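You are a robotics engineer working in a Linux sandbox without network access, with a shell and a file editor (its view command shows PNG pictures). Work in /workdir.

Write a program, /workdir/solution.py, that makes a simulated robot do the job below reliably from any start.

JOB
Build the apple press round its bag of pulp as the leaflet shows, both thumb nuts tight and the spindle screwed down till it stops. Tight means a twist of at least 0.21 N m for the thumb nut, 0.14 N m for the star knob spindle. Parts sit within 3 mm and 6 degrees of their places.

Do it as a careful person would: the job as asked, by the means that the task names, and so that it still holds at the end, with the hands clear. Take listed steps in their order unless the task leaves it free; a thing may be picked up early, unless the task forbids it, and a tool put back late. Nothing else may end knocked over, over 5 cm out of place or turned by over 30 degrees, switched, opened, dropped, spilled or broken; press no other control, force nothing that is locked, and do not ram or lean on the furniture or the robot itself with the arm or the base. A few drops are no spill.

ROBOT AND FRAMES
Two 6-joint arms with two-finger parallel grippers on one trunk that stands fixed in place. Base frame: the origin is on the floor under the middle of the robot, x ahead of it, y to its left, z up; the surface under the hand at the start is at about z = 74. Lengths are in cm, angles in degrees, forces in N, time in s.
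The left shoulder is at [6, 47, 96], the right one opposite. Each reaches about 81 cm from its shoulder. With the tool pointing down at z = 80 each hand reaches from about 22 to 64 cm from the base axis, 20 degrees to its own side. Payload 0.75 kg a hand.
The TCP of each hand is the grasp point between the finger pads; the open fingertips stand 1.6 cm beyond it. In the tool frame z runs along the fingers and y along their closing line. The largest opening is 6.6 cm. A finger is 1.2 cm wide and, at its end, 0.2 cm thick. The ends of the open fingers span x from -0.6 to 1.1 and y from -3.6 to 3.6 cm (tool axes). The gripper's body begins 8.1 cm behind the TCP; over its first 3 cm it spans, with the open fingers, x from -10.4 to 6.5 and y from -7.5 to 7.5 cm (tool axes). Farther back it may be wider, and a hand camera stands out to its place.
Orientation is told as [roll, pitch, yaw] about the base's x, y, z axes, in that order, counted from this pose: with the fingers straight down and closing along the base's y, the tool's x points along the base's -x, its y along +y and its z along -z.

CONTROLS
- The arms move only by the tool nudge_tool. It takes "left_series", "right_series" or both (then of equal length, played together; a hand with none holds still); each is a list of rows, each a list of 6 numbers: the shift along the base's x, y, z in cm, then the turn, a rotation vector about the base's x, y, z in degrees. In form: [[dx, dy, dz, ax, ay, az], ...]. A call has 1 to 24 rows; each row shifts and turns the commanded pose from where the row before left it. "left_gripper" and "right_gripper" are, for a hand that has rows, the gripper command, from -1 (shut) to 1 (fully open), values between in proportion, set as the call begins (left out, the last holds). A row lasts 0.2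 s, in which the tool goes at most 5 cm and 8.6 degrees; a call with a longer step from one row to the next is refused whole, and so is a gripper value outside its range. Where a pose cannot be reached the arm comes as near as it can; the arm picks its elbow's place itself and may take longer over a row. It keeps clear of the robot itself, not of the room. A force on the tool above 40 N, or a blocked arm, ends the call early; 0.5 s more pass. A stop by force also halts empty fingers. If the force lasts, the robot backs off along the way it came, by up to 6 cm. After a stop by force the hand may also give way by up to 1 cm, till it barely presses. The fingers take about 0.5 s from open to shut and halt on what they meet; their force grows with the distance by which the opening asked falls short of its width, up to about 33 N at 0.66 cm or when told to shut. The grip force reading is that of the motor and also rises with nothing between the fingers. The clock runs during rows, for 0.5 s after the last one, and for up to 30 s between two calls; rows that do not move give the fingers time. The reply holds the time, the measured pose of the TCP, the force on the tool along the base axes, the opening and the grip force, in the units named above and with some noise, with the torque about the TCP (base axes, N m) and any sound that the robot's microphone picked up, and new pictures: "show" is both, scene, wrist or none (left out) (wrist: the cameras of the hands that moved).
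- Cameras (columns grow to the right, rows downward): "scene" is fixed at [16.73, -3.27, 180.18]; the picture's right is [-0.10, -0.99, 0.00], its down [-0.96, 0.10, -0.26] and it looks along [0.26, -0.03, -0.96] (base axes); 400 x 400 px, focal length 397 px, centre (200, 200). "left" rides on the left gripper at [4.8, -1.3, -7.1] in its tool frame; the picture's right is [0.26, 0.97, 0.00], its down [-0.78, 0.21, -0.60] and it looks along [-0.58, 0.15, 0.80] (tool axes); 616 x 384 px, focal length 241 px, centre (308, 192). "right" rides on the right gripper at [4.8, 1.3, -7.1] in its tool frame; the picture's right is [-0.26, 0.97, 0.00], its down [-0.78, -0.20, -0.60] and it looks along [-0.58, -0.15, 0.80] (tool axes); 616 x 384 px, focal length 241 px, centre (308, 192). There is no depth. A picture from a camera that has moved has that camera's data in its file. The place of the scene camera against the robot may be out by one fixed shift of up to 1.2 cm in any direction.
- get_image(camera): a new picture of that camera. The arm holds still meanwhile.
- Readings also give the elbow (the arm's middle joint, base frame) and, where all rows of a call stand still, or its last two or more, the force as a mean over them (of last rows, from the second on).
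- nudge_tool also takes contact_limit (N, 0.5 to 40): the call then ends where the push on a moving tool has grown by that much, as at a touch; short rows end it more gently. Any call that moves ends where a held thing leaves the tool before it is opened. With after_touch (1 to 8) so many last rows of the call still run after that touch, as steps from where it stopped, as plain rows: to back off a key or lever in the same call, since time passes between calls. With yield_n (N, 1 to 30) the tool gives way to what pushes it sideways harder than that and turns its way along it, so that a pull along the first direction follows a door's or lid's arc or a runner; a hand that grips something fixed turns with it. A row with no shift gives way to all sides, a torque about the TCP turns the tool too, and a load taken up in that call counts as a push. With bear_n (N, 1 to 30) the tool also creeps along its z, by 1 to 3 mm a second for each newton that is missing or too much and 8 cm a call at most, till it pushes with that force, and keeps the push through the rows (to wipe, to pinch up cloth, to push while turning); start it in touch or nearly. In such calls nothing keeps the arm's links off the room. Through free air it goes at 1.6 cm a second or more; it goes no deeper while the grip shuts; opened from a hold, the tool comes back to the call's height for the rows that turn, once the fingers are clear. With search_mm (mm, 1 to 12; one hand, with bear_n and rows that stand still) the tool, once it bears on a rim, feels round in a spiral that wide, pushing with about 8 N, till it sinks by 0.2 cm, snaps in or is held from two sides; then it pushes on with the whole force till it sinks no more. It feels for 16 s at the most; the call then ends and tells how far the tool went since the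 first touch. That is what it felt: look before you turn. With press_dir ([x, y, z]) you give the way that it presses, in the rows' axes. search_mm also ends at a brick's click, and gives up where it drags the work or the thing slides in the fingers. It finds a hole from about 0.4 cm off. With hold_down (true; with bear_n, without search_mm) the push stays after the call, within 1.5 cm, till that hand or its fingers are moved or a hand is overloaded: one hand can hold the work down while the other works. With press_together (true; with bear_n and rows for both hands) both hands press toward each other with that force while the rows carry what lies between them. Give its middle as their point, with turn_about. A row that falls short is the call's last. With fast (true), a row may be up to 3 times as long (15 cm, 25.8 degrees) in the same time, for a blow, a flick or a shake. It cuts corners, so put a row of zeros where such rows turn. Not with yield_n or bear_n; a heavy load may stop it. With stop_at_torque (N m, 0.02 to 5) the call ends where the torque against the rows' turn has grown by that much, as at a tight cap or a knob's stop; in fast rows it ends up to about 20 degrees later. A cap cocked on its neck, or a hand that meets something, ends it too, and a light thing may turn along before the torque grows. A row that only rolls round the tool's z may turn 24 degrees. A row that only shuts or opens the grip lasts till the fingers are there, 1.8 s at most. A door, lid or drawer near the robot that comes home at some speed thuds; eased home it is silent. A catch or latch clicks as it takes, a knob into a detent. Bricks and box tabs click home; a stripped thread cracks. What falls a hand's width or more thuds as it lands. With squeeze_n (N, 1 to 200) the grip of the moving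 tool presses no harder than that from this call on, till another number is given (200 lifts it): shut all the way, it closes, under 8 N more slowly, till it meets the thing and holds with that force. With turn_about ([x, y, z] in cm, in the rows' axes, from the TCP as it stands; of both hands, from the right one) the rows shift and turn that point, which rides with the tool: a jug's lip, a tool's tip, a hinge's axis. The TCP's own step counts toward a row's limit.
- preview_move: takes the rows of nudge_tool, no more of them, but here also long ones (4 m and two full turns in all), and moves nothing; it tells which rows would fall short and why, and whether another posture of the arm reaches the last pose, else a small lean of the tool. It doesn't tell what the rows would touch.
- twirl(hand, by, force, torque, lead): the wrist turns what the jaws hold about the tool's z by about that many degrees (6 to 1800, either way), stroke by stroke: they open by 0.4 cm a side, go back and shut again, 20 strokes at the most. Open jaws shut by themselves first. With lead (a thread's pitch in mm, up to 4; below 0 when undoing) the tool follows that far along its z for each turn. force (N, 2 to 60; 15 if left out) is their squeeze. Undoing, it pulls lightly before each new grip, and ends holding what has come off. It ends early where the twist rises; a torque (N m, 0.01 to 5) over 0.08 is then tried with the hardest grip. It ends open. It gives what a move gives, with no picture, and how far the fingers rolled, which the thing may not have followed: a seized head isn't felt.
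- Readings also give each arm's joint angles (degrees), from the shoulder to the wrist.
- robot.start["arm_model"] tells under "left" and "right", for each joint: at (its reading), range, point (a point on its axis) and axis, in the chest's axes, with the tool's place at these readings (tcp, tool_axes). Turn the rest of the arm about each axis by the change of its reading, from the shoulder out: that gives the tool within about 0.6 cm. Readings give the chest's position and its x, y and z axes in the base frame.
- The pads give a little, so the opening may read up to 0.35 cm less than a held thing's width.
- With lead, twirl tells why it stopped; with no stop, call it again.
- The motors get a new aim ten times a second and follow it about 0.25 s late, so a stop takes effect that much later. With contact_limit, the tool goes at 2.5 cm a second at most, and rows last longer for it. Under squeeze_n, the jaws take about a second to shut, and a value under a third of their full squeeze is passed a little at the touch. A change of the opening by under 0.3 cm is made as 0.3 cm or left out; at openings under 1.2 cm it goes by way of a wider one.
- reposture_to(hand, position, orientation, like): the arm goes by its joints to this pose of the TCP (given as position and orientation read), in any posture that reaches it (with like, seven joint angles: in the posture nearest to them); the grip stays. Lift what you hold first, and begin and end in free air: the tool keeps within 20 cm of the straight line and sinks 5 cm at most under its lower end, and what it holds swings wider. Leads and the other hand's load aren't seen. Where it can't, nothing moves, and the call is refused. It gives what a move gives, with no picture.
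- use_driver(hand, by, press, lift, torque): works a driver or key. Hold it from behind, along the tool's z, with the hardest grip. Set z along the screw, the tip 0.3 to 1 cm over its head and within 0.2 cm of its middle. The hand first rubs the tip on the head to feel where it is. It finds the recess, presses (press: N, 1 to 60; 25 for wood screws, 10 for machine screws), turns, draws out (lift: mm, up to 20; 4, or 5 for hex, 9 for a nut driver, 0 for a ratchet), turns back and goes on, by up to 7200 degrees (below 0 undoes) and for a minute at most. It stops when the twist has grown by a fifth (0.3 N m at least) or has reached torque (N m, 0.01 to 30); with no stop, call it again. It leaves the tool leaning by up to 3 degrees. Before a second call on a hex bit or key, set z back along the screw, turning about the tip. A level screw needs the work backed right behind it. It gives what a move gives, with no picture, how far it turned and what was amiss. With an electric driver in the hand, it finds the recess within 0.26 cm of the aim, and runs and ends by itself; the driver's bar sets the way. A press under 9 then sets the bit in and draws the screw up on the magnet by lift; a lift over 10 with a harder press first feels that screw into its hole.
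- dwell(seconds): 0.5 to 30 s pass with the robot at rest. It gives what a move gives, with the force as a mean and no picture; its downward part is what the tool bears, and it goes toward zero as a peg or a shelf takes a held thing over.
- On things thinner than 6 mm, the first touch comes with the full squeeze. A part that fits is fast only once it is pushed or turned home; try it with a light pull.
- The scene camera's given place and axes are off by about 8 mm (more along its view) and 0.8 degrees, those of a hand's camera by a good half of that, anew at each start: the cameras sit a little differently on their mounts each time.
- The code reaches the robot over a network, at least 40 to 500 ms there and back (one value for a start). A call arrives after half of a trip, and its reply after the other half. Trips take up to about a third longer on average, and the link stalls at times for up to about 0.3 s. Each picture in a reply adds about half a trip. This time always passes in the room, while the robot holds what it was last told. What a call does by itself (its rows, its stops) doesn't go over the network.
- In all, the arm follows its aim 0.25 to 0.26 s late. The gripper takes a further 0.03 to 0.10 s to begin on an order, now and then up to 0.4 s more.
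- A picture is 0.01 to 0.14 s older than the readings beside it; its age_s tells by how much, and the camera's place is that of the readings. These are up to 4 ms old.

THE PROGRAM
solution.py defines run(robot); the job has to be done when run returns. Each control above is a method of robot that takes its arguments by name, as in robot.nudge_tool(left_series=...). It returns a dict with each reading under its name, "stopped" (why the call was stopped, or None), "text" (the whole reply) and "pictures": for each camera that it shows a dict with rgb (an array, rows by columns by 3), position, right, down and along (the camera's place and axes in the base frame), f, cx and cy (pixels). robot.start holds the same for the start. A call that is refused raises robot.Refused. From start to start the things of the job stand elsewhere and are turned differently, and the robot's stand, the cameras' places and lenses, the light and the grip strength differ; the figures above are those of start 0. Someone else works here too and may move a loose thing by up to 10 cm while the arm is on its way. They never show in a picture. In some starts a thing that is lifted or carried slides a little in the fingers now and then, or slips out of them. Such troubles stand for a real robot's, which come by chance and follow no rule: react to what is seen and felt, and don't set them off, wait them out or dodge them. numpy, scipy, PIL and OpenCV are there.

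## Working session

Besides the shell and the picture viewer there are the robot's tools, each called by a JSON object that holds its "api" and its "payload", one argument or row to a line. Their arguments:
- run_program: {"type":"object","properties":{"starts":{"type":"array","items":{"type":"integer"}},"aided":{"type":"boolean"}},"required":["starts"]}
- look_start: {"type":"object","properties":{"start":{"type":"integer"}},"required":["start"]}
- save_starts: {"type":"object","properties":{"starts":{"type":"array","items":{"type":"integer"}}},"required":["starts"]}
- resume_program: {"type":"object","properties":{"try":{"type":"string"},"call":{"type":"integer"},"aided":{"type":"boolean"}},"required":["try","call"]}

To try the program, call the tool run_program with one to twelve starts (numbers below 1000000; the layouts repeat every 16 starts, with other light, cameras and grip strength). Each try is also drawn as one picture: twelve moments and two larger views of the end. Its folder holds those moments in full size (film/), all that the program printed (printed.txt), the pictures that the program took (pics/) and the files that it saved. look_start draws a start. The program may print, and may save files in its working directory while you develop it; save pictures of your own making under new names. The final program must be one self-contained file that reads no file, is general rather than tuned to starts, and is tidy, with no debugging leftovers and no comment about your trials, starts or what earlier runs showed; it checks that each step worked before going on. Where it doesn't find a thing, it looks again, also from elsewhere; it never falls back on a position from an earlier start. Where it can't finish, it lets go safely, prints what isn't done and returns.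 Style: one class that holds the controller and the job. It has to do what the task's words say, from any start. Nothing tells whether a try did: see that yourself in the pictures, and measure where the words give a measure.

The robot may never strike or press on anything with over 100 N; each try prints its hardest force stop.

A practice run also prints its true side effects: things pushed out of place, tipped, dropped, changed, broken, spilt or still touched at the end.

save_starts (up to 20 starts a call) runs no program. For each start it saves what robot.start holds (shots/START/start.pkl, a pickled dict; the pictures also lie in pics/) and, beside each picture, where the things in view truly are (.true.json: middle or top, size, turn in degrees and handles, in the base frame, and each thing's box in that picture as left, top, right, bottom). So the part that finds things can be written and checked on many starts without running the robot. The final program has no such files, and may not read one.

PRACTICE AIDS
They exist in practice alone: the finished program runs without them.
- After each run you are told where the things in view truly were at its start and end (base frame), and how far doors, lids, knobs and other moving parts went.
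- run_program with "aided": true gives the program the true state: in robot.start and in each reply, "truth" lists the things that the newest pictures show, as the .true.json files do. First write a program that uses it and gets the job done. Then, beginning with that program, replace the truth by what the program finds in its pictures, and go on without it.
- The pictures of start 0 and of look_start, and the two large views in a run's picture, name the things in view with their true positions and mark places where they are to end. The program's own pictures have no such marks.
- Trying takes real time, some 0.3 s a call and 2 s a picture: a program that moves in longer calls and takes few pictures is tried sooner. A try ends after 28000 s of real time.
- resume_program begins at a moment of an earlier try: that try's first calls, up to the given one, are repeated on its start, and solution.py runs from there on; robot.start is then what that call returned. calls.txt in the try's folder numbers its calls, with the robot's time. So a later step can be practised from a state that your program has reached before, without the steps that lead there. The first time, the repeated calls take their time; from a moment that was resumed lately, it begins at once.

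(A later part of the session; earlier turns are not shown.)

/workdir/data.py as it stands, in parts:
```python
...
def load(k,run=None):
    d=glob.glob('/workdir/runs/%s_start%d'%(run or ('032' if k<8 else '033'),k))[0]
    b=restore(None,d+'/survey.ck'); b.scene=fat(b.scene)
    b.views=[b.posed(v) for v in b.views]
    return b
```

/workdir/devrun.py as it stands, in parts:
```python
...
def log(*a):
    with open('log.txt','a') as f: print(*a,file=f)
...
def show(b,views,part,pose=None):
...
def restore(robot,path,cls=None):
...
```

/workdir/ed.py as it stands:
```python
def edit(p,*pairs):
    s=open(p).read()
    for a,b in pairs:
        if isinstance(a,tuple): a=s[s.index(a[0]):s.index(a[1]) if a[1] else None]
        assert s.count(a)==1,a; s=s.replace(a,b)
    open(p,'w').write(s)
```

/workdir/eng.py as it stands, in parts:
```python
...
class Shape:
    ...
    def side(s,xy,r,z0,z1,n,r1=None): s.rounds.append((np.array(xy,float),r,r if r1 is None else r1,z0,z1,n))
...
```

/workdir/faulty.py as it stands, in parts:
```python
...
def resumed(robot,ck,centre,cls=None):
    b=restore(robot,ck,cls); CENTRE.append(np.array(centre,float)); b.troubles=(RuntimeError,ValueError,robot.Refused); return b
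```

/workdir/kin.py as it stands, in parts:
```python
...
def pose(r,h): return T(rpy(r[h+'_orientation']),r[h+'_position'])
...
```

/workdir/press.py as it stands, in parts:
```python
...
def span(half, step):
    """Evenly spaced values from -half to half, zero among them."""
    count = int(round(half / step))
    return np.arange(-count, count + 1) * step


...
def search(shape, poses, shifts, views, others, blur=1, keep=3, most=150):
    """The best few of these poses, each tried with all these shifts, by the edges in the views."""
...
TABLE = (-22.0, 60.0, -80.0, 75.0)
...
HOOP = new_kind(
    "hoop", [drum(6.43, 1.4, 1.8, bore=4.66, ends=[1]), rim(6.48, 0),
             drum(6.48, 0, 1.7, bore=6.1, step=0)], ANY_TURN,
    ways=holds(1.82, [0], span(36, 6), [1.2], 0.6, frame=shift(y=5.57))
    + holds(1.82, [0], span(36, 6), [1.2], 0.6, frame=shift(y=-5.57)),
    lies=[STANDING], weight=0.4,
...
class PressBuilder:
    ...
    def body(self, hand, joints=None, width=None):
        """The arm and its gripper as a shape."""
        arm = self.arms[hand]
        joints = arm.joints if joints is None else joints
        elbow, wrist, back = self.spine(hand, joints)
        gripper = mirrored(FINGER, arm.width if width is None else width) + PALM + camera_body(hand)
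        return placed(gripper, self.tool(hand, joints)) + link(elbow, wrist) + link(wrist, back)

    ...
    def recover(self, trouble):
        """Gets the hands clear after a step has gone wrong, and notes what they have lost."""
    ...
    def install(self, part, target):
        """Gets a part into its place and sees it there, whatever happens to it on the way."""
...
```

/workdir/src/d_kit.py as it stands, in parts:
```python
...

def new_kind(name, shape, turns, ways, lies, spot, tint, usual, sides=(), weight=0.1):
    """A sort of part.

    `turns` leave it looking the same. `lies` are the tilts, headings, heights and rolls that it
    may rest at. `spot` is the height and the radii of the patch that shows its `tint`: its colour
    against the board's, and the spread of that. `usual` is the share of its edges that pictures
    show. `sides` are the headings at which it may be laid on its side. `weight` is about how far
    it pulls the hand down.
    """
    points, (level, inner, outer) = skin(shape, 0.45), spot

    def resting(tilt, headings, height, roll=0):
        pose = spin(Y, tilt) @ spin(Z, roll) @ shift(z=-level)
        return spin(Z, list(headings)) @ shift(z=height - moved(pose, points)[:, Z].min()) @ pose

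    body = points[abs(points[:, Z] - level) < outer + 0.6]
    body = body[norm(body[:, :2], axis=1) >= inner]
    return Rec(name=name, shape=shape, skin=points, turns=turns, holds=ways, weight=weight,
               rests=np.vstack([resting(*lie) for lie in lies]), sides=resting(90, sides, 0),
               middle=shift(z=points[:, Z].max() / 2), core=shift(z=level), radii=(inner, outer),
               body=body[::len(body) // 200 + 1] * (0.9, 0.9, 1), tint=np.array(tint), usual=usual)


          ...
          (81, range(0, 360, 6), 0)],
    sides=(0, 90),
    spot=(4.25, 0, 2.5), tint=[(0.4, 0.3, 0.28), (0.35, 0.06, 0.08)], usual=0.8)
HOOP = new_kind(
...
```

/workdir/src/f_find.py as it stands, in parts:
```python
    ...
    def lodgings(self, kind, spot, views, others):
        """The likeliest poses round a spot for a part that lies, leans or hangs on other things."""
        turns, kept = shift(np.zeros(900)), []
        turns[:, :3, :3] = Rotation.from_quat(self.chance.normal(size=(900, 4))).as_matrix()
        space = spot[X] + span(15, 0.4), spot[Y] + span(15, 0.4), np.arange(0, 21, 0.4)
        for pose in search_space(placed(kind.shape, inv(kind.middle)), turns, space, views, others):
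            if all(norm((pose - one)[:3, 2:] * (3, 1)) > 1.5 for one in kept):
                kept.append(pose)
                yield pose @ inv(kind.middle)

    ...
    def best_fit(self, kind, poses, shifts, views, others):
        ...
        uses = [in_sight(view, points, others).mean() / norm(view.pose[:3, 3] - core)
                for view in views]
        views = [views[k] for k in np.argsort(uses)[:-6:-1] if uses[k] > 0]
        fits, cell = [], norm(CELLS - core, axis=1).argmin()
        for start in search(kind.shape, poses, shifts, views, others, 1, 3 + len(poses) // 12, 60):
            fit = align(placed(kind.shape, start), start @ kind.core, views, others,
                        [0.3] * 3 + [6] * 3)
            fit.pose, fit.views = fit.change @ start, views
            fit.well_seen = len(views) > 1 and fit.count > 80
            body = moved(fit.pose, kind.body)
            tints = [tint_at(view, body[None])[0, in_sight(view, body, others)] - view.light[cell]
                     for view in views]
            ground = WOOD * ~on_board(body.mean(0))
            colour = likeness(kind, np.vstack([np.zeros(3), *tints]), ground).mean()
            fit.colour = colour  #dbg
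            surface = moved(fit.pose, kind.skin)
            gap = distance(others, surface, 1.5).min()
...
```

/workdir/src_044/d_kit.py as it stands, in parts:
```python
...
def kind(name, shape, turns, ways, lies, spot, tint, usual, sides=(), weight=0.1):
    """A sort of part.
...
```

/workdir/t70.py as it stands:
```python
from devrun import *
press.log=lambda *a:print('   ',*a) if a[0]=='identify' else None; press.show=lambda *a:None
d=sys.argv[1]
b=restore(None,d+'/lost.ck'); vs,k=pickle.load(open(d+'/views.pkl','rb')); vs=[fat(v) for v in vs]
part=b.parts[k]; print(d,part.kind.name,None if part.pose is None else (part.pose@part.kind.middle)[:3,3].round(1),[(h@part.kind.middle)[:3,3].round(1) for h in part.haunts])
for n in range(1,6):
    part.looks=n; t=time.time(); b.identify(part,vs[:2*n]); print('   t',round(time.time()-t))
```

```bash
cd /workdir; cat src/g_fine.py src/h_hand.py src/j_job.py
```

```text
    # -- fine moves

    def correction(self, hand, tool, point):
        """The miss at a point of the tool, the joint changes that end it, and their shares."""
        now = self.arms[hand].joints
        joints = now + np.vstack([np.zeros(6), np.eye(6)])
        misses = step_between(self.tool(hand, joints) @ shift(*point), tool @ shift(*point))
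        rates = (misses[0] - misses[1:]) * MISS_WEIGHTS
        home = np.nan_to_num(self.joints_for(hand, tool) - now) * RELUCTANCE ** 2 / 3
        change = solve(rates @ rates.T + np.diag(RELUCTANCE ** 2),
                       rates @ (misses[0] * MISS_WEIGHTS) + home)
        return misses[0], change, norm(rates, axis=1) * abs(change)

    def steer(self, hand, tool, point=TIP, within=0.08, tries=4):
        """Brings a point of the tool to where this pose puts it, in small steps."""
        arm = self.arms[hand]
        for _ in range(tries):
            miss, change, shares = self.correction(hand, tool, point)
            rec("steer", hand, _, miss)  #dbg
            if norm(miss * MISS_WEIGHTS) < within:
                return
            goal, active = arm.joints + change, shares >= min(0.3 * within, shares.max())
            push = active * FRICTION * np.sign(change)
            self.send(hand, [self.command_for(hand, goal) + arm.trim + push])
            arm.trim = arm.trim + 0.4 * active * (goal - arm.joints).clip(-0.5, 0.5)

    def glide(self, hand, end, step=0.7, start=None, point=TIP):
        """Moves the tool straight to a pose. Returns by how much a point of it falls short."""
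        start = self.tool(hand) if start is None else start
        way = step_between(start, end)
        count = int(max(norm(way[:3]) / step, norm(way[3:]) / (6 * step))) + 1
        poses = stepped(start, way * np.linspace(0, 1, count + 1)[:, None])
        self.follow(hand, self.joints_for(hand, poses))
        return ((end - self.tool(hand)) @ shift(*point))[:3, 3]

    # -- choosing a hold

    def reach_cost(self, hand, tools, rises):
        """How awkward these tool poses are, also when drawn back and when lifted."""
        joints = self.joints_for(hand, np.array(
            [tools, tools @ shift(z=-BACK_OFF), shift(z=rises) @ tools]))
        room = slack(joints).min(0)
        low = moved(tools, HAND_CORNERS)[..., Z].min(-1)
        roll = abs(joints[0][..., [3, 5]]).sum(-1)
        stretch = (60 - joints[[0, 2]][..., 2].min(0)).clip(0, None)
        cost = 8 / (2 + room.clip(0, None)) + np.nan_to_num((roll / 200) ** 2 + stretch ** 2 / 200)
        return np.where((room > 1) & (low > 0.1), cost, np.inf)

    def room_cost(self, hand, tool, width, rise, obstacles, least):
        """How close the hand comes to other things at this pose, on the way there and above it."""
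        poses = [tool @ shift(z=-back) for back in (0, BACK_OFF / 3, BACK_OFF)]
        poses += [shift(z=up) @ tool for up in np.arange(rise, 0, -1.5)]
        gap = self.clearance(hand, self.joints_for(hand, np.array(poses)), obstacles,
                             min(width, OPEN), cap=0.8).min()
        return np.inf if gap < least else 4 * max(0.8 - gap, 0) ** 2 + 15 * max(0.1 - gap, 0)

    def cheapest_hold(self, hand, ways, ends, obstacles, limit):
        """The cost, the hold and the choice at each end of a hand's best move under the limit.

        The room round the hand is slow to work out, so only the front runners are checked for it.
        """
        prices = np.array([hold.price for hold in ways])
        for end in ends:
            end.costs = self.reach_cost(hand, end.tools, end.rises) + end.drops
            end.checked = np.zeros(end.costs.shape, bool)
        for impatience in np.arange(0, 3, 0.003):
            costs = [end.costs + impatience * ~end.checked for end in ends]
            totals = prices + sum(cost.min(1) for cost in costs)
            k = totals.argmin()
            if totals[k] >= limit:
                break
            choice = [cost[k].argmin() for cost in costs]
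            fresh = [(end, j) for end, j in zip(ends, choice) if not end.checked[k, j]]
            if not fresh:
                return totals[k], ways[k], choice
            end, j = fresh[-1]
            end.checked[k, j] = True
            end.costs[k, j] += self.room_cost(hand, end.tools[k, j], ways[k].width + end.spare,
                                              end.rises[j], obstacles, end.least)
        return None

    def plan(self, part, source, target, cramped=False):
        """The best way for one hand to take a part from one place to another, or None.

        Without a source, the part is in a hand already and keeps its hold. In a `cramped` place
        the fingers open less and may brush what stands beside the part.
        """
        kind, obstacles, best = part.kind, self.things(part), None
        hands, ways, spare = list(SIDE), kind.holds, LET_GO if cramped else SPARE
        if source is None:
            hands = [self.hand_with(part)]
            arm = self.arms[hands[0]]
            ways = [Rec(pose=inv(arm.grip), width=arm.gauge + 0.1, price=0)]
        grips = np.array([hold.pose for hold in ways])[:, None]

        def end_at(where, heights, opening, least):
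            drops = np.repeat(heights, len(kind.turns))
            poses = where.pose @ np.tile(kind.turns, (len(heights), 1, 1))
            return Rec(poses=poses, tools=shift(z=drops) @ poses @ grips, drops=drops,
                       rises=where.rise - drops, spare=opening, least=least)

        ends = [end_at(source, [0], spare, -0.2 if cramped else 0.1)] if source else []
        ends.append(end_at(target, target.drops, LET_GO, -0.15))
        for hand in hands:
            found = self.cheapest_hold(hand, ways, ends, obstacles, best.cost if best else np.inf)
            if found:
                cost, hold, choice = found
                best = Rec(hand=hand, hold=hold, cost=cost, target=target, spare=spare,
                           start=ends[0].poses[choice[0]], goal=ends[-1].poses[choice[-1]],
                           drop=ends[-1].drops[choice[-1]])
        return best

    def source_of(self, part):
        """The place where a part is, with the lift that gets it clear; None if it is in a hand."""
        if self.hand_with(part):
            return None
        others, points = self.things(part), moved(part.pose, part.kind.skin)
        for entry in np.arange(0, 9.5, 0.3):
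            if distance(others, points + (0, 0, entry + 0.5), 1).min() > 0.35:
                break
        return place(part.pose, entry)

    def halts(self, part):
        """Free places where a part can be set down, standing or lying, to be taken anew."""
        kind, things = part.kind, self.things(part)
        clearings = [shift(x, y, BOARD_TOP) for x, y in CLEARINGS]
        standing = [place(pose) for pose in clearings]
        lying = [place(pose @ side) for pose in clearings for side in kind.sides]
        if kind is SPINDLE:
            standing = [place(CUP @ shift(z=BOARD_TOP), 2.95)]
        if kind is STAVE:
            standing = [*map(socket_place, SOCKET_ORDER[:-5:-1]), *map(holder_place, HOLDERS[::-1])]

        def free(one):
            others, room = (things[len(self.fixed):], 0.3) if one.entry else (things[2:], 1.5)
            elsewhere = self.hand_with(part) or not sits(part, one)
            return elsewhere and distance(others, moved(one.pose, kind.skin), 2).min() > room

        return [*islice(filter(free, standing), 5), *islice(filter(free, lying), 16)]

    def first_leg(self, part, target, cramped=False):
        """The plan to start with: straight to the target, or to a halt for a new hold."""
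        source, halts, last_halts = self.source_of(part), self.halts(part), []
        best = self.plan(part, source, target, cramped)
        for count, halt in enumerate(halts):
            if best and (best.cost < 2 * HALT_PRICE or count > 4):
                break
            last = self.plan(part, halt, target)
            first = last and self.plan(part, source, halt, cramped)
            if last:
                last_halts.append(halt)
            if first:
                first.cost += last.cost + HALT_PRICE
                best = best if best and best.cost <= first.cost else first
        if best:
            return best
        firsts = [self.plan(part, source, halt, cramped) for halt in halts]
        firsts = sorted(filter(None, firsts), key=lambda plan: plan.cost)
        for first in firsts:
            if any(self.plan(part, first.target, halt) for halt in last_halts[:4]):
                return first
        if firsts:
            return firsts[0]
        if cramped:
            part.sure = False
            raise RuntimeError(f"neither hand can take the {part.kind.name} to its place")
        return self.first_leg(part, target, cramped=True)

    # -- watching the work

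    def watch(self, hand, part, anew=False):
        """Puts the other hand's camera where it sees the part across this hand's view."""
        other, pose = OTHER[hand], self.pose_of(part)
        points = moved(pose, part.kind.skin[::len(part.kind.skin) // 60 + 1])
        target = (points.mean(0) + pose[:3, 3]) / 2
        own_ray = target - (self.tool(hand) @ self.arms[hand].mount)[:3, 3]
        obstacles, screens = self.things() + self.body(hand), self.things(part) + self.body(hand)
        tools = np.vstack([self.tool(other)[None], self.sight_poses(
            other, target, span(75, 15), range(-10, 80, 10), (21, 25, 30, 36, 44))])
        joints = self.joints_for(other, tools)
        rays = target - (tools @ self.arms[other].mount)[:, :3, 3]
        costs = (norm(rays, axis=1) / 10 + 4 * (unit(rays) @ unit(own_ray)) ** 2
                 + 6 * (unit(rays)[:, Z] + 0.5) ** 2 + 1e3 * (slack(joints) < 4))
        costs[0] += 1e3 * (angle_between(rays[0], tools[0, :3, :3] @ SIGHT) > 18) - 0.5
        costs += 3 * anew * (angle_between(rays, rays[0]) < 25)
        offers = []
        for k in np.argsort(costs)[:120]:
            if costs[k] > 100 or len(offers) > 3 and costs[k] > min(offers)[0]:
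                break
            if self.clearance(other, joints[k], obstacles, cap=4.5)[0] > 4:
                offers.append((costs[k] + 4 * hidden(screens, target - rays[k], points).mean(), k))
        for _, k in sorted(offers)[:4]:
            log("watch", _, k, rays[k], unit(rays[k]) @ unit(own_ray))  #dbg
            if k == 0:
                return
            if self.route(other, joints[k]):
                self.travel(other, joints[k])
                return

    def match(self, part, views, frame, doubt, turns=EYE[None], shifts=NO_SHIFT):
        """Fits a part to the views, from its supposed pose and the best of these changes to it."""
        pose, others, shape, fits = self.pose_of(part), self.things(part), part.kind.shape, []
        starts = search(shape, frame @ turns @ inv(frame) @ pose, shifts @ frame[:3, :3].T,
                        views, others, 1, 4)
        for start in [pose] + starts:
            fit = align(placed(shape, start), start @ inv(pose) @ frame, views, others, doubt,
                        (2, 1.5, 1, 1, 1))
            fit.pose = fit.change @ start
            fit.away = norm(moved(fit.pose - pose, part.kind.skin), axis=1).max()
            fits.append(fit)
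        return max(fits, key=lambda fit: fit.share - 0.2 * min(fit.away, 0.5))

    def square_grip(self, hand):
        """Tells from the opening whether a held stave lies flat on the pads, and notes it so."""
        arm = self.arms[hand]
        askew = np.degrees(np.arctan2(arm.grip[Y, Y], arm.grip[Y, X])) % 90
        grips = arm.grip @ spin(Z, [0, askew, askew - 90])
        widths = np.ptp(moved(grips, STAVE.skin)[..., Y], axis=1)
        misses = abs(widths - widths[0] + arm.gauge - arm.width)
        misses[0] += -0.05 if 10 < askew < 80 else np.inf
        log("FEEL", askew, widths, arm.gauge, arm.width) if 10 < askew < 80 and misses.argmin() or abs(arm.gauge - arm.width) > 0.08 else None  #dbg
        arm.grip, arm.gauge = grips[misses.argmin()], arm.width
        return misses.argmin() > 0

    def measure_grip(self, hand, reaches=(1, 2.5)):
        """Finds how the held part sits in the fingers. Tells whether the cameras made it out."""
        arm = self.arms[hand]
        views, kind = self.look(OTHER[hand], hand), arm.held.kind
        if arm.width < EMPTY:
            raise RuntimeError(f"the {kind.name} has slipped out")
        roll = 0.5 if kind is STAVE and self.square_grip(hand) else 3
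        frame = self.tool(hand) @ shift(*TIP) @ shift(z=-0.6)
        for reach in reaches:
            slides = span(0.8 * reach, 0.1)
            fit = self.match(arm.held, views, frame, [0.2, 0.15, 0.2, roll, 4, roll],
                             spin(Y, span(12 * reach, 2)), grid(slides, span(0.2, 0.1), slides))
            log("grip", six_of(inv(frame) @ fit.pose @ inv(self.pose_of(arm.held)) @ frame), round(fit.share, 2), fit.count)  #dbg
            if fit.share > 0.8 * kind.usual:
                break
        seen = fit.share > 0.72 * kind.usual
        if seen:
            arm.grip = inv(self.tool(hand)) @ fit.pose
        show(self, views, arm.held, fit.pose)  #dbg
        return seen

    def check_part(self, part, hands, doubt, reach=(1, 1, 0), least=0.72):
        """Measures a part that stands free, and notes whether it is there at all."""
        views = self.look(*hands)
        fit = self.match(part, views, shift(*part.pose[:3, 3]), doubt,
                         shifts=grid(*[span(half, 0.1) for half in reach]))
        log("part", step_between(part.pose, fit.pose), round(fit.share, 2), fit.count)  #dbg
        show(self, views, part, fit.pose)  #dbg
        part.sure = fit.share > least * part.kind.usual
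        if part.sure:
            part.pose = fit.pose

    def confirm(self, hand, part):
        """Measures a part that a hand is about to take; if it seems shifted, with both cameras."""
        pose, doubt = part.pose, (0.15, 0.15, 0.03, 1, 1, 1)
        self.check_part(part, [hand], doubt, least=0.55)
        if norm((part.pose - pose)[:3, 3]) > 0.3:
            part.pose = pose
            self.watch(hand, part)
            self.check_part(part, [OTHER[hand], hand], doubt, least=0.65)
        if not part.sure or norm((part.pose - pose)[:3, 3]) > 0.6:
            raise RuntimeError(f"the {part.kind.name} isn't where it was")

    # -- taking and placing

    def fetch(self, part, plan):
        """Takes hold of a part and lifts it."""
        hand, arm, hold = plan.hand, self.arms[plan.hand], plan.hold
        part.pose, part.haunts = plan.start, [plan.start, plan.goal]
        rise, opening = self.source_of(part).rise, min(hold.width + plan.spare, OPEN)
        self.set_opening(hand, opening)
        self.go_to(hand, part.pose @ hold.pose @ shift(z=-BACK_OFF))
        self.confirm(hand, part)
        tool, part.sure = part.pose @ hold.pose, False
        self.steer(hand, tool @ shift(z=-2.5), within=0.1)
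        if norm(self.glide(hand, tool)) > 0.9:
            raise RuntimeError(f"the fingers don't get round the {part.kind.name}")
        self.steer(hand, tool, within=0.1, tries=3)
        self.set_opening(hand, 0)
        log("shut", arm.width, hold.width, (self.tool(hand) - tool)[:3, 3])  #dbg
        if abs(arm.width + 0.1 - hold.width) > 0.25 + 0.12 * hold.width:
            self.set_opening(hand, opening)
            raise RuntimeError(f"the fingers have missed the {part.kind.name}")
        arm.held, arm.grip, arm.gauge = part, inv(self.tool(hand)) @ part.pose, arm.width
        self.glide(hand, shift(z=rise) @ tool, 0.5)
        log("lift", (shift(z=rise) @ tool - self.tool(hand))[:3, 3], arm.width, arm.force)  #dbg

    def carrying(self, plan, height):
        """The tool pose that has the held part this high over its goal."""
        return shift(z=height) @ plan.goal @ inv(self.arms[plan.hand].grip)

    def peck(self, plan, spread):
        """Lowers the held part into the mouth of its seat. Tells whether it went in.

        Where it lands on the rim, the next try aims anew, and up to `spread` to one side.
        """
        hand, entry, foot = plan.hand, plan.target.entry, self.arms[plan.hand].grip[:3, 3]
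        above, inside = [self.carrying(plan, h) for h in (entry + 0.5, max(entry - 0.7, plan.drop))]
        lead = np.zeros(3)
        self.steer(hand, above, foot)
        for k in range(5 if spread else 3):
            aside = (spin(Z, 90 * k + 170 * spread) @ shift(spread * (k > 0)))[:3, 3]
            aim = shift(*lead + aside)
            if k:
                self.glide(hand, aim @ above)
            short = self.glide(hand, aim @ inside, 0.3, aim @ above, foot)
            log("enter", lead, aside, short - lead, self.arms[hand].force)  #dbg
            if short[Z] < -0.3:
                push, start = np.array([0, 0, max(short[Z], -0.45)]), aim @ inside
                short = self.glide(hand, shift(*push) @ start, 0.3, start, foot) - push
                log("  push", short - lead, self.arms[hand].force)  #dbg
            if short[Z] > -0.3:
                return True
            lead += 0.6 * (short - lead) * (1, 1, 0)
        return False

    def lower(self, plan, height, lead=(0, 0, 0)):
        """Lowers the held part to this height over its goal. Returns its miss, None if unseen."""
        hand, arm = plan.hand, self.arms[plan.hand]
        now = (self.pose_of(arm.held) - plan.goal)[Z, 3]
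        if now > max(height, plan.drop) + 0.1:
            start, end = [shift(*lead) @ self.carrying(plan, one) for one in (now, height)]
            self.glide(hand, end, 0.5, start)
        seen = self.measure_grip(hand)
        log("seat", (self.pose_of(arm.held) - plan.goal)[:3, 3], lead, arm.force)  #dbg
        return (self.pose_of(arm.held) - plan.goal)[:3, 3] if seen else None

    def seat(self, plan):
        """Takes a part that has entered its seat all the way down. Tells whether it is there."""
        hand, foot, lead = plan.hand, self.arms[plan.hand].grip[:3, 3], np.zeros(3)
        if plan.target.loose and self.lower(plan, 0.45) is not None:
            for _ in range(3):
                self.steer(hand, self.carrying(plan, 0.4), foot, 0.05)
                miss = self.lower(plan, -0.05, lead)
                if miss is None or norm(miss[:2]) < 0.13:
                    break
                lead -= 0.7 * miss.clip(-0.3, 0.3) * (1, 1, 0)
        else:
            miss = self.lower(plan, plan.drop - 0.05)
        highest, widest = plan.drop + 0.22, max(plan.target.within, 0.4)
        if miss is None or miss[Z] > highest:
            miss = self.lower(plan, plan.drop - 0.25, lead)
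        return miss is not None and miss[Z] < highest and norm(miss[:2]) < widest

    def deliver(self, plan):
        """Brings the held part into its place."""
        hand, arm, target = plan.hand, self.arms[plan.hand], plan.target
        self.go_to(hand, self.carrying(plan, target.rise))
        self.watch(hand, arm.held)
        for spread in 0, 0.16, 0.27:
            before = arm.grip
            self.steer(hand, self.carrying(plan, target.entry + 0.8), before[:3, 3], 0.2)
            seen = self.measure_grip(hand, [2.5])
            if norm(step_between(inv(before), inv(arm.grip)) * (1, 1, 1, 0.1, 0.1, 0.1)) > 1:
                raise RuntimeError(f"the {arm.held.kind.name} has slid in the fingers")
            if (seen or spread) and self.peck(plan, spread) and self.seat(plan):
                return
            self.glide(hand, self.carrying(plan, target.rise), 0.5)
            self.sync(hand)
            self.watch(hand, arm.held, anew=True)
        raise RuntimeError(f"the {arm.held.kind.name} doesn't go in")

    def release(self, plan):
        """Lets go of the part, draws back and looks at it."""
        hand, arm = plan.hand, self.arms[plan.hand]
        part, tool = arm.held, self.tool(hand)
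        part.pose, arm.held = plan.goal, None
        self.set_opening(hand, min(plan.hold.width + LET_GO, OPEN))
        self.glide(hand, tool @ shift(z=-BACK_OFF))
        tilt = 0.2 if plan.target.loose else 2
        self.check_part(part, [OTHER[hand], hand], (0.15, 0.15, 0.15, tilt, tilt, 2))

    def recover(self, trouble):
        """Gets the hands clear after a step has gone wrong, and notes what they have lost."""
        print(f"Trouble: {trouble}.")
        log("TROUBLE", trouble, [arm.width for arm in self.arms.values()])  #dbg
        log(__import__("traceback").format_exc()[-900:]) if isinstance(trouble, ValueError) or "way" in str(trouble) else None  #dbg
        self.call("dwell", seconds=1.0)
        for hand, arm in self.arms.items():
            if arm.held is not None and arm.width < EMPTY:
                pose = self.pose_of(arm.held)
                fall = moved(pose, arm.held.kind.skin)[:, Z].min() - BOARD_TOP
                arm.held.pose, arm.held.sure, arm.held = shift(z=-fall) @ pose, False, None
            tool, others = self.tool(hand), self.things(arm.held)
            if self.clearance(hand, arm.joints, others, load=self.load_of(hand))[0] < 1:
                away = tool @ shift(z=-BACK_OFF) if arm.held is None else shift(z=1) @ tool
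                try:
                    self.glide(hand, away)
                except self.troubles as more:
                    print(f"Trouble: {more}.")
                self.sync(hand)

    def advance(self, part, target, picky):
        """Takes a part one move toward its place. Tells whether it needs no more."""
        in_hand = self.hand_with(part)
        if not in_hand and not part.sure:
            self.seek(part)
        if not in_hand and sits(part, target, picky):
            if target.thread:
                self.screw(part, target)
            return True
        plan = self.first_leg(part, target)
        log("MOVE", part.kind.name, ps(plan))  #dbg
        if not in_hand:
            self.fetch(part, plan)
        self.deliver(plan)
        self.release(plan)
        return False

    def install(self, part, target):
        """Gets a part into its place and sees it there, whatever happens to it on the way."""
        for attempt in range(14):
            try:
                if self.advance(part, target, picky=attempt < 4):
                    return
            except self.troubles as trouble:
                self.recover(trouble)
        raise LookupError(f"the {part.kind.name} won't go into its place")

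    # -- setting staves upright

    def crooked_staves(self):
        """Looks the basket over from several sides. Returns the staves that are out of place."""
        staves = list(islice(self.steps(), len(SOCKETS)))
        tops = np.array([(target.pose @ STAVE_TOP)[:3, 3] + (0, 0, 0.2) for _, target in staves])
        need, views = np.ones(len(tops)), []
        for _ in range(4):
            views.append(self.next_view(None, tops, need, views))
        for part, target in staves:
            part.pose = target.pose
        for part, target in staves:
            fit = self.match(part, views, target.pose, (0.1, 0.1, 0.1, 2, 3, 2),
                             spin(Y, span(10, 1)))
            part.sure = fit.share > 0.72 * STAVE.usual
            part.pose = fit.pose if part.sure else part.pose
            log("review", "%.2f" % fit.share, fit.count, ((fit.pose - target.pose) @ STAVE.middle)[:3, 3])  #dbg
        return [(part, target) for part, target in staves if not (part.sure and sits(part, target))]

    def touch_for(self, part):
        """The hand and the tool pose that best put a fingertip on top of a stave."""
        top, others, offers = (part.pose @ STAVE_TOP)[:3, 3], self.things(part), []
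        tools = shift(*top) @ pointing(*grid(span(90, 10), range(15, 76, 6)).T) @ shift(*-NAIL)
        for hand in SIDE:
            costs = self.reach_cost(hand, tools, 2) + 2 * tools[:, Z, Z]
            offers += [(costs[k] + self.room_cost(hand, tools[k], 0, 2, others, 0.3), hand, k)
                       for k in np.flatnonzero(np.isfinite(costs))]
        cost, hand, k = min(offers, default=(np.inf, None, 0))
        log("touch", cost, hand, tools[k][:3, 2])  #dbg
        if cost == np.inf:
            raise RuntimeError("neither hand reaches the leaning stave")
        return hand, tools[k]

    def set_upright(self, part, target):
        """Puts a fingertip on top of a leaning stave and draws the top over the foot."""
        hand, tool = self.touch_for(part)
        x, y, _ = ((target.pose - part.pose) @ STAVE_TOP)[:3, 3]
        way = shift([0, 0, x, x], [0, 0, y, y], [0.6, -0.25, -0.25, 2]) @ tool
        self.set_opening(hand, SPARE)
        self.go_to(hand, shift(z=2) @ tool)
        self.look(hand)
        self.set_opening(hand, 0)
        self.steer(hand, way[0], NAIL)
        for start, end in zip(way, way[1:]):
            self.glide(hand, end, 0.3, start)
            log("upright", (end - self.tool(hand))[:3, 3], self.arms[hand].force)  #dbg
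        self.set_opening(hand, SPARE)

    def straighten(self, staves):
        """Rights these staves: with a fingertip if they only lean, else by putting them in anew."""
        for part, target in staves:
            if part.sure and norm((part.pose - target.pose)[:3, 3]) < 0.3:
                self.set_upright(part, target)
            else:
                self.install(part, target)

    def lay_aside(self, part):
        """Moves a part to a free place on the board."""
        halts = self.halts(part)
        if not halts:
            raise LookupError(f"there is no room to lay the {part.kind.name} down")
        self.install(part, halts[0])

    def bind_staves(self, hoop, target):
        """Puts the hoop on the staves, which are looked over before and after each of its moves."""
        for attempt in range(16):
            try:
                if not hoop.sure and not self.hand_with(hoop):
                    self.seek(hoop)
                log("REVIEW", self.pose_of(hoop)[:3, 3])  #dbg
                crooked = self.crooked_staves()
                if not crooked:
                    if self.advance(hoop, target, picky=attempt < 5):
                        return
                elif self.pose_of(hoop)[Z, 3] < BOARD_TOP + 1.5:
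                    self.straighten(crooked)
                elif self.crooked_staves():
                    self.lay_aside(hoop)
            except self.troubles as trouble:
                self.recover(trouble)
        raise LookupError("the hoop won't sit on upright staves")

    # -- the job

    def steps(self):
        """The parts with their places, in the leaflet's order."""
        def of(kind):
            return [part for part in self.parts if part.kind is kind]

        def posts(kind):
            parts = sorted(of(kind), key=lambda part: 0 if part.pose is None else -part.pose[Y, 3])
            return zip(parts, (POST_Y, -POST_Y))

        yield from zip(of(STAVE), map(socket_place, SOCKET_ORDER))
        yield of(HOOP)[0], place(shift(z=10.58), 1.42, within=0.26, loose=True)
        yield of(BAG)[0], place(shift(z=SOCKET_FLOOR), 8.9, within=0.26, loose=True)
        yield of(PLATE)[0], place(shift(z=9.25), 3.15, within=0.26, loose=True)
        for sleeve, y in posts(SLEEVE):
            yield sleeve, place(shift(0, y, POST_SHOULDER), ROD_TOP - POST_SHOULDER, (0, 1, 2))
        yield of(BEAM)[0], place(shift(z=15.28), ROD_TOP - 15.28, within=0.3)
        for nut, y in posts(NUT):
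            yield nut, place(shift(0, y, 17.63), ROD_TOP - 17.63, thread=NUT_THREAD)
        yield of(SPINDLE)[0], place(shift(z=14.8), 2.06, (0, 0.6), thread=SPINDLE_THREAD)

    def put_down(self, hand):
        """Sets a held part down in a free place, or else lowers it till it touches, and lets go."""
        arm, part = self.arms[hand], self.arms[hand].held
        for halt in self.halts(part):
            try:
                plan = self.plan(part, None, halt)
                if plan:
                    self.deliver(plan)
                    self.release(plan)
            except self.troubles as trouble:
                self.recover(trouble)
            if arm.held is None:
                return
        self.nudge(hand, [[0, 0, -1.5, 0, 0, 0]] * 20, contact_limit=12)
        part.pose, arm.held = self.pose_of(part), None
        self.set_opening(hand, min(arm.width + SPARE, OPEN))
        self.sync(hand)

    def park(self):
        """Gets both hands empty and clear of the work."""
        for hand, arm in self.arms.items():
            for _ in range(3):
                try:
                    if arm.held is not None:
                        self.put_down(hand)
                    self.travel(hand, REST)
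                    break
                except self.troubles as trouble:
                    self.recover(trouble)

    def build(self):
        """Does the job, or as much of it as can be done."""
        done = 0
        try:
            self.wake()
            self.find_press()
            self.take_stock(self.survey())
            checkpoint(self, "stock")  #dbg
            for part, target in self.steps():
                log("STEP", done, part.kind.name)  #dbg
                if part.kind is HOOP:
                    self.bind_staves(part, target)
                else:
                    self.install(part, target)
                checkpoint(self, "step%d" % done)  #dbg
                done += 1
            print("The press is built, the nuts are tight and the spindle is screwed down.")
        except (LookupError, *self.troubles) as trouble:
            log("GIVE UP", trouble)  #dbg
            print(f"Stopped: {trouble}. Not done: {', '.join(kind.name for kind in ORDER[done:])}.")
        self.park()


def run(robot):
    PressBuilder(robot).build()
```

```bash
cd /workdir; cat > t71.py <<'E'
import glob,re,numpy as np,collections
rows=collections.defaultdict(list)
for f in sorted(glob.glob('runs/06[3-7]_*/log.txt')+glob.glob('runs/05[4-7]_*/log.txt')):
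    L=open(f).read().split('\n')
    for i,l in enumerate(L):
        if l.startswith('identify') and l.split()[3]=='True':
            w=l.split(); kind=w[1]; worth=float(w[5]); share=float(w[7]); col=float(w[9]); cnt=int(w[10]); nv=int(w[11])
            t=[x for x in L[i+1:i+3] if 'TRUE' in x]
            if not t: rows[kind].append((cnt,nv,worth,col,None,f[5:17])); continue
            m=re.search(r'minus est \[(.*?)\]',t[0]); e=np.linalg.norm([float(x) for x in m.group(1).split()])
            rows[kind].append((cnt,nv,worth,col,round(float(e),1),f[5:17]))
for k,r in rows.items():
    good=[x for x in r if x[4] is not None and x[4]<0.7]; bad=[x for x in r if x[4] is not None and x[4]>=0.7]
    print(k,len(good),len(bad),len(r)); print('  good counts',sorted(x[0] for x in good)[:14]); print('  bad',sorted(bad)[:30] if k=='stave' else sorted(bad)[:4])
E
python t71.py
```

```text
beam 60 0 60
  good counts [772, 777, 782, 805, 818, 820, 827, 835, 835, 836, 839, 839, 841, 846]
  bad []
plate 64 13 77
  good counts [116, 169, 209, 248, 508, 518, 521, 530, 530, 533, 534, 542, 543, 544]
  bad [(115, 2, 1.04, 0.68, 2.4, '067_start147'), (143, 2, 1.04, 0.58, 2.4, '067_start147'), (146, 2, 1.03, 0.62, 2.4, '067_start147'), (148, 2, 1.0, 0.58, 2.4, '067_start147')]
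bag 70 0 70
  good counts [84, 87, 113, 136, 146, 149, 162, 171, 179, 250, 256, 258, 286, 288]
  bad []
hoop 64 0 64
  good counts [356, 362, 364, 428, 532, 561, 620, 626, 633, 652, 662, 669, 677, 696]
  bad []
spindle 1 0 68
  good counts [523]
  bad []
sleeve 125 0 125
  good counts [94, 112, 116, 116, 123, 123, 125, 126, 139, 140, 140, 142, 142, 142]
  bad []
nut 5 5 127
  good counts [241, 322, 352, 359, 363]
  bad [(312, 5, 1.0, 0.75, 17.4, '056_start109'), (340, 5, 1.06, 0.79, 33.9, '054_start82/'), (357, 5, 1.06, 0.8, 19.6, '054_start87/'), (359, 5, 0.97, 0.74, 30.0, '066_start139')]
stave 7 10 17
  good counts [114, 200, 211, 218, 227, 268, 399]
  bad [(81, 2, 0.92, 0.09, 12.3, '067_start145'), (83, 2, 0.97, 0.71, 0.8, '067_start149'), (90, 2, 0.88, 0.61, 3.7, '067_start149'), (94, 3, 0.98, 0.76, 1.9, '067_start149'), (95, 2, 0.94, 0.32, 1.1, '067_start145'), (101, 2, 0.9, 0.31, 1.7, '067_start149'), (123, 2, 0.93, 0.68, 10.5, '063_start123'), (132, 4, 0.89, 0.81, 1.5, '067_start145'), (140, 2, 0.96, 0.43, 1.1, '067_start145'), (149, 5, 0.88, 0.37, 16.9, '067_start149')]
```

```bash
cd /workdir; export OMP_NUM_THREADS=1 OPENBLAS_NUM_THREADS=1; python - <<'E'
from ed import edit
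edit('src/d_kit.py',
('''def new_kind(name, shape, turns, ways, lies, spot, tint, usual, sides=(), weight=0.1):''','''def new_kind(name, shape, turns, ways, lies, spot, tint, usual, proof=80, sides=(), weight=0.1):'''),
('''    show. `sides` are the headings at which it may be laid on its side. `weight` is about how far
    it pulls the hand down.
''','''    show, `proof` the number of edge points that tell it from its surroundings. `sides` are the
    headings at which it may be laid on its side. `weight` is about how far it pulls the hand down.
'''),
('''               body=body[::len(body) // 200 + 1] * (0.9, 0.9, 1), tint=np.array(tint), usual=usual)''',
'''               body=body[::len(body) // 200 + 1] * (0.9, 0.9, 1), tint=np.array(tint), usual=usual,
               proof=proof)'''),
('''    sides=(0, 90),
    spot=(4.25''','''    sides=(0, 90), proof=160,
    spot=(4.25'''))
edit('src/f_find.py',('fit.count > 80','fit.count > kind.proof'))
E
./build.sh; cat t65.py; python t65.py 2>&1 | tail -12; for d in runs/068_start141 runs/071_start149; do python t70.py $d 2>&1 | grep -v '  t '; done
```

```text
undefined set() unused set()
unknown attrs set() 2100 lines
from devrun import *
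press.log=print; press.show=lambda *a:None
b=restore(None,'runs/064_start127/lost.ck')
vs=[fat(v) for v in pickle.load(open('runs/064_start127/views.pkl','rb'))]
hoop=[p for p in b.parts if p.kind is HOOP][0]
bf=b.best_fit
def best_fit(*a):
    f=bf(*a); print('   w %.2f s %.2f c %.2f n %d'%(f.worth,f.share,f.colour,f.count),(f.pose@HOOP.middle)[:3,3].round(1),f.pose[:3,2].round(2)) if f.worth>0.6 else None; return f
b.best_fit=best_fit
for n in (4,6,8,16):
    hoop.looks=n//2; p0=hoop.pose; t=time.time(); b.identify(hoop,vs[:n]); print(n,time.time()-t); hoop.pose=p0
identify hoop True False w 1.11 s 0.77 c 0.83 94 1 [-25.26 -14.37  11.29] [ 0.18 -0.   -0.98]
4 35.47552943229675
   w 0.81 s 0.59 c 0.49 n 201 [-0.5 -1.  12.9] [ 0.21 -0.01  0.98]
   w 0.60 s 0.47 c 0.23 n 204 [-0.2 -1.   4.4] [-0.02  0.    1.  ]
identify hoop True False w 0.81 s 0.59 c 0.49 201 2 [-0.46 -0.99 12.86] [ 0.21 -0.01  0.98]
6 41.957728147506714
   w 0.72 s 0.51 c 0.50 n 230 [ 1.   0.2 12.7] [ 0.2  -0.    0.98]
   w 0.60 s 0.47 c 0.23 n 204 [-0.2 -1.   4.4] [-0.02  0.    1.  ]
identify hoop False False w 0.72 s 0.51 c 0.50 230 3 [ 1.    0.18 12.69] [ 0.2  -0.    0.98]
8 47.7170205116272
identify hoop False False w 0.59 s 0.40 c 0.46 406 5 [ 0.56 -0.54 12.89] [ 0.   -0.01  1.  ]
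16 55.300541162490845
runs/068_start141 stave [-6.   3.   5.1] [array([-6. ,  3. ,  5.1]), array([ 8.5, 34. ,  5.1]), array([-5. ,  1.6,  7.8])]
    identify stave True True w 1.07 s 0.87 c 0.72 228 2 [-12.75  -2.01   2.11] [-0.35  0.94  0.  ]
    identify stave True True w 1.07 s 0.87 c 0.72 406 4 [-12.75  -2.03   2.11] [-0.35  0.94  0.  ]
    identify stave True True w 1.05 s 0.86 c 0.69 504 5 [-12.74  -2.03   2.1 ] [-0.35  0.94 -0.  ]
    identify stave True True w 1.02 s 0.82 c 0.70 542 5 [-12.75  -2.03   2.09] [-0.35  0.94  0.  ]
    identify stave True True w 0.98 s 0.78 c 0.70 513 5 [-12.75  -2.03   2.09] [-0.35  0.94 -0.01]
runs/071_start149 stave [-0.5 21.3  5.1] [array([-0.5, 21.3,  5.1]), array([ 0. , 34. ,  5.1]), array([-3.1,  4.3,  7.8])]
    identify stave True False w 0.88 s 0.89 c 0.12 55 1 [15.07 32.5   1.22] [0.81 0.59 0.06]
    identify stave True True w 1.00 s 0.77 c 0.81 303 4 [-8.38 21.03  2.02] [0.84 0.55 0.  ]
    identify stave True True w 1.02 s 0.79 c 0.81 388 5 [-8.39 21.02  2.03] [ 0.84  0.55 -0.  ]
    identify stave True True w 0.99 s 0.76 c 0.80 410 5 [-8.39 21.03  2.02] [0.84 0.55 0.  ]
    identify stave True True w 1.02 s 0.78 c 0.80 471 5 [-8.39 21.03  2.01] [0.84 0.54 0.  ]
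```

```bash
cd /workdir; export OMP_NUM_THREADS=1 OPENBLAS_NUM_THREADS=1; grep -n "identify hoop" -A2 runs/065_start127/log.txt | head -20; grep -n "def lodgings" -A10 src_067/f_find.py; grep -n "PRESS_SPACE" src_067/*.py; python - <<'E'
from devrun import *
b=restore(None,'runs/064_start127/lost.ck')
hoop=[p for p in b.parts if p.kind is HOOP][0]
print((hoop.pose@HOOP.middle)[:3,3],[(h@HOOP.middle)[:3,3] for h in hoop.haunts])
E
grep -n "TROUBLE\|MOVE hoop" runs/063_start127/log.txt | head
```

```text
3:identify hoop True False w 0.80 s 0.56 c 0.58 258 2 [-0.84 -0.84 12.5 ] [0.21 0.09 0.97]
4-  [s1 call 653]
5-   TRUE hoop free 2 [-1.8 -7.9  7.9] minus est [-0.96 -7.06 -4.6 ] 55 yaw 78.0 178.7
--
8:identify hoop True True w 1.09 s 0.83 c 0.52 745 4 [-1.8  -7.84  7.88] [-0.22 -0.79  0.57]
9-  [s2 call 668]
10-   TRUE hoop free 2 [-1.8 -7.9  7.9] minus est [ 0.   -0.06  0.02] 55 yaw 78.0 10.8
38:    def lodgings(self, kind, views, others):
39-        """The likeliest poses, at any tilt, of a part that lies, leans or hangs on the press."""
40-        turns, kept = shift(np.zeros(900)), []
41-        turns[:, :3, :3] = Rotation.from_quat(self.chance.normal(size=(900, 4))).as_matrix()
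42-        shape = placed(kind.shape, inv(kind.middle))
43-        for pose in search_space(shape, turns, PRESS_SPACE, views, others):
44-            if all(norm((pose - one)[:3, 2:] * (3, 1)) > 1.5 for one in kept):
45-                kept.append(pose)
46-                yield pose @ inv(kind.middle)
47-
48-    def guesses(self, part, views, others):
src_067/d_kit.py:13:PRESS_SPACE = span(14, 0.4), span(18, 0.4), np.arange(0, 21, 0.4)
src_067/f_find.py:43:        for pose in search_space(shape, turns, PRESS_SPACE, views, others):
[-2.5  -6.    1.75] [array([-15.41, -25.95,   1.81]), array([ 0.  ,  0.  , 11.48])]
495:MOVE hoop right w1.82 h2.12 t6 cost 1.3 drop 0.00 [-15.4 -26.    0.9]->[ 0.   0.  10.6]
503:TROUBLE the right arm stopped short: stopped in row 23 (right hand): the held thing left the tool; the commanded pose is now the measured one [3.0, 0.0]
```

```bash
cd /workdir; export OMP_NUM_THREADS=1 OPENBLAS_NUM_THREADS=1; python - <<'E'
from ed import edit
edit('src/f_find.py',
('''        space = spot[X] + span(15, 0.4), spot[Y] + span(15, 0.4), np.arange(0, 21, 0.4)
''','''        x, y = max(spot[X], TABLE[0] + 15), spot[Y]
        space = x + span(15, 0.4), y + span(15, 0.4), np.arange(0, 21, 0.4)
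'''))
edit('t65.py',('bf=b.best_fit','hoop.haunts=[hoop.pose]+hoop.haunts; bf=b.best_fit'),('(4,6,8,16)','(4,6)'))
E
./build.sh; python t65.py 2>&1 | tail -12
```

```text
undefined set() unused set()
unknown attrs set() 2101 lines
   w 0.81 s 0.59 c 0.49 n 201 [-0.5 -1.  12.9] [ 0.21 -0.01  0.98]
   w 1.13 s 0.86 c 0.54 n 591 [-1.8 -7.8  7.9] [-0.22 -0.79  0.57]
identify hoop True True w 1.13 s 0.86 c 0.54 591 4 [-1.8  -7.85  7.88] [-0.22 -0.79  0.57]
4 15.483614444732666
   w 0.81 s 0.59 c 0.49 n 201 [-0.5 -1.  12.9] [ 0.21 -0.01  0.98]
   w 1.14 s 0.86 c 0.56 n 710 [-1.8 -7.8  7.9] [-0.22 -0.79  0.57]
identify hoop True True w 1.14 s 0.86 c 0.56 710 5 [-1.8  -7.85  7.89] [-0.22 -0.79  0.57]
6 20.062390327453613
```

```bash
cd /workdir; cp -r src src_072; cat > solution.py <<'E'
import sys; sys.path.insert(0,'/workdir')
from faulty import *
import glob
@guard
def run(robot):
    j=np.array(robot.start['left_joint angles']+robot.start['right_joint angles']); best=None
    for ck in glob.glob('/workdir/runs/067_*/drop*.ck'):
        st=pickle.load(open(ck,'rb'))[1]; k=np.concatenate([np.insert(st['arms'][h].joints,2,0) for h in('left','right')])
        if best is None or norm(k-j)<best[0]: best=norm(k-j),ck
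    n=int(best[1].split('start')[1][:3])%16; log(best)
    off={1:(0,10),6:(0,10),2:(5,0),5:(5,0),12:(5,0),13:(5,0),4:(5,5),10:(5,5),11:(5,5),14:(5,5),9:(-5,-5)}.get(n,(0,0))
    b=resumed(robot,best[1],[48+off[0],-8+off[1],74])
    part=[a.held for a in b.arms.values() if a.held is not None][0]
    b.recover('drop')
    steps=list(b.steps()); k=[p is part for p,t in steps].index(True)
    for p,t in steps[k:k+(2 if n==0 else 1)]: b.install(p,t); log('INSTALLED')
E
```

```text
(no output)
```

{"api": "resume_program", "payload": {
  "try": "067_start141",
  "call": 106,
  "aided": true
}}

```text
start 141: the program ran to its end; ended at 395 s after 79 calls; force stops 0; side effects: none; picture: runs/072_start141/film.png
truly, at the start (base frame, cm): stave middle [61.5, 26.0, 79.1], turned -90.0 degrees; stave middle [61.5, 20.2, 79.1], turned -90.0 degrees; stave middle [61.5, 14.4, 79.1], turned -90.0 degrees; stave middle [61.5, 8.6, 79.1], turned -90.0 degrees; stave middle [53.0, 26.0, 79.1], turned -90.0 degrees; stave middle [53.0, 20.2, 79.1], turned -90.0 degrees; stave middle [53.0, 14.4, 79.1], turned -90.0 degrees; stave middle [53.0, 8.6, 79.1], turned -90.0 degrees; stave middle [44.5, 26.0, 79.1], turned -90.0 degrees; stave middle [44.5, 20.2, 79.1], turned -90.0 degrees; steel hoop middle [40.5, -33.1, 75.8], turned 76.0 degrees; apple pulp bag middle [43.1, -51.9, 78.0], turned 13.0 degrees; pressing plate middle [55.5, -27.0, 76.8], turned -90.0 degrees; cross beam middle [63.5, -34.0, 76.9], turned -90.0 degrees; black sleeve middle [35.9, -9.3, 76.7], turned 12.0 degrees; black sleeve middle [36.2, -3.1, 76.7], turned -68.0 degrees
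truly, at the end (base frame, cm): stave middle [58.1, -9.6, 81.7], turned 72.0 degrees; stave middle [61.5, 20.2, 79.1], turned -90.0 degrees; stave middle [61.5, 14.4, 79.1], turned -90.0 degrees; stave middle [61.5, 8.6, 79.1], turned -90.0 degrees; stave middle [53.0, 26.0, 79.1], turned -90.0 degrees; stave middle [53.0, 20.2, 79.1], turned -90.0 degrees; stave middle [53.0, 14.4, 79.1], turned -90.0 degrees; stave middle [53.0, 8.6, 79.1], turned -90.0 degrees; stave middle [44.5, 26.0, 79.1], turned -90.0 degrees; stave middle [44.5, 20.2, 79.1], turned -90.0 degrees; steel hoop middle [40.5, -33.1, 75.8], turned 76.0 degrees; apple pulp bag middle [43.1, -51.9, 78.0], turned 13.0 degrees; pressing plate middle [55.5, -27.0, 76.8], turned -90.0 degrees; cross beam middle [63.5, -34.0, 76.9], turned -90.0 degrees; black sleeve middle [35.9, -9.3, 76.7], turned 12.0 degrees; black sleeve middle [36.2, -3.1, 76.7], turned -68.0 degrees
Trouble: drop.
```

{"api": "resume_program", "payload": {
  "try": "067_start144",
  "call": 102,
  "aided": true
}}

```text
start 144: the program ran to its end; ended at 631 s after 172 calls; force stops 0; side effects: none; picture: runs/073_start144/film.png
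truly, at the start (base frame, cm): stave middle [56.5, 26.0, 79.1], turned -90.0 degrees; stave middle [56.5, 20.2, 79.1], turned -90.0 degrees; stave middle [56.5, 14.4, 79.1], turned -90.0 degrees; stave middle [56.5, 8.6, 79.1], turned -90.0 degrees; stave middle [48.0, 26.0, 79.1], turned -90.0 degrees; stave middle [48.0, 20.2, 79.1], turned -90.0 degrees; stave middle [48.0, 14.4, 79.1], turned -90.0 degrees; stave middle [48.0, 8.6, 79.1], turned -90.0 degrees; stave middle [39.5, 26.0, 79.1], turned -90.0 degrees; stave middle [39.5, 20.2, 79.1], turned -90.0 degrees; steel hoop middle [32.5, -29.8, 75.8], turned 12.0 degrees; apple pulp bag middle [41.0, -44.1, 78.9], turned -95.0 degrees; pressing plate middle [50.5, -27.0, 76.8], turned -90.0 degrees; cross beam middle [58.5, -34.0, 76.9], turned -90.0 degrees; black sleeve middle [31.5, 12.4, 76.7], turned 36.0 degrees; black sleeve middle [27.7, -2.3, 74.8], turned -91.0 degrees
truly, at the end (base frame, cm): stave middle [53.0, -9.7, 81.7], turned -107.0 degrees; stave middle [53.0, -6.4, 81.7], turned -72.0 degrees; stave middle [56.4, 14.4, 79.1], turned -90.0 degrees; stave middle [56.5, 8.6, 79.1], turned -90.0 degrees; stave middle [48.0, 26.0, 79.1], turned -90.0 degrees; stave middle [48.0, 20.2, 79.1], turned -90.0 degrees; stave middle [48.0, 14.4, 79.1], turned -90.0 degrees; stave middle [48.1, 8.6, 79.1], turned -90.0 degrees; stave middle [39.5, 26.0, 79.1], turned -90.0 degrees; stave middle [39.5, 20.2, 79.1], turned -90.0 degrees; steel hoop middle [32.5, -29.8, 75.8], turned 12.0 degrees; apple pulp bag middle [41.0, -44.1, 78.9], turned -95.0 degrees; pressing plate middle [50.5, -27.0, 76.8], turned -90.0 degrees; cross beam middle [58.5, -34.0, 76.9], turned -90.0 degrees; black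 sleeve middle [31.5, 12.4, 76.7], turned 36.0 degrees; black sleeve middle [27.7, -2.3, 74.8], turned -91.0 degrees
Trouble: drop.
Trouble: the stave has slid in the fingers.
```

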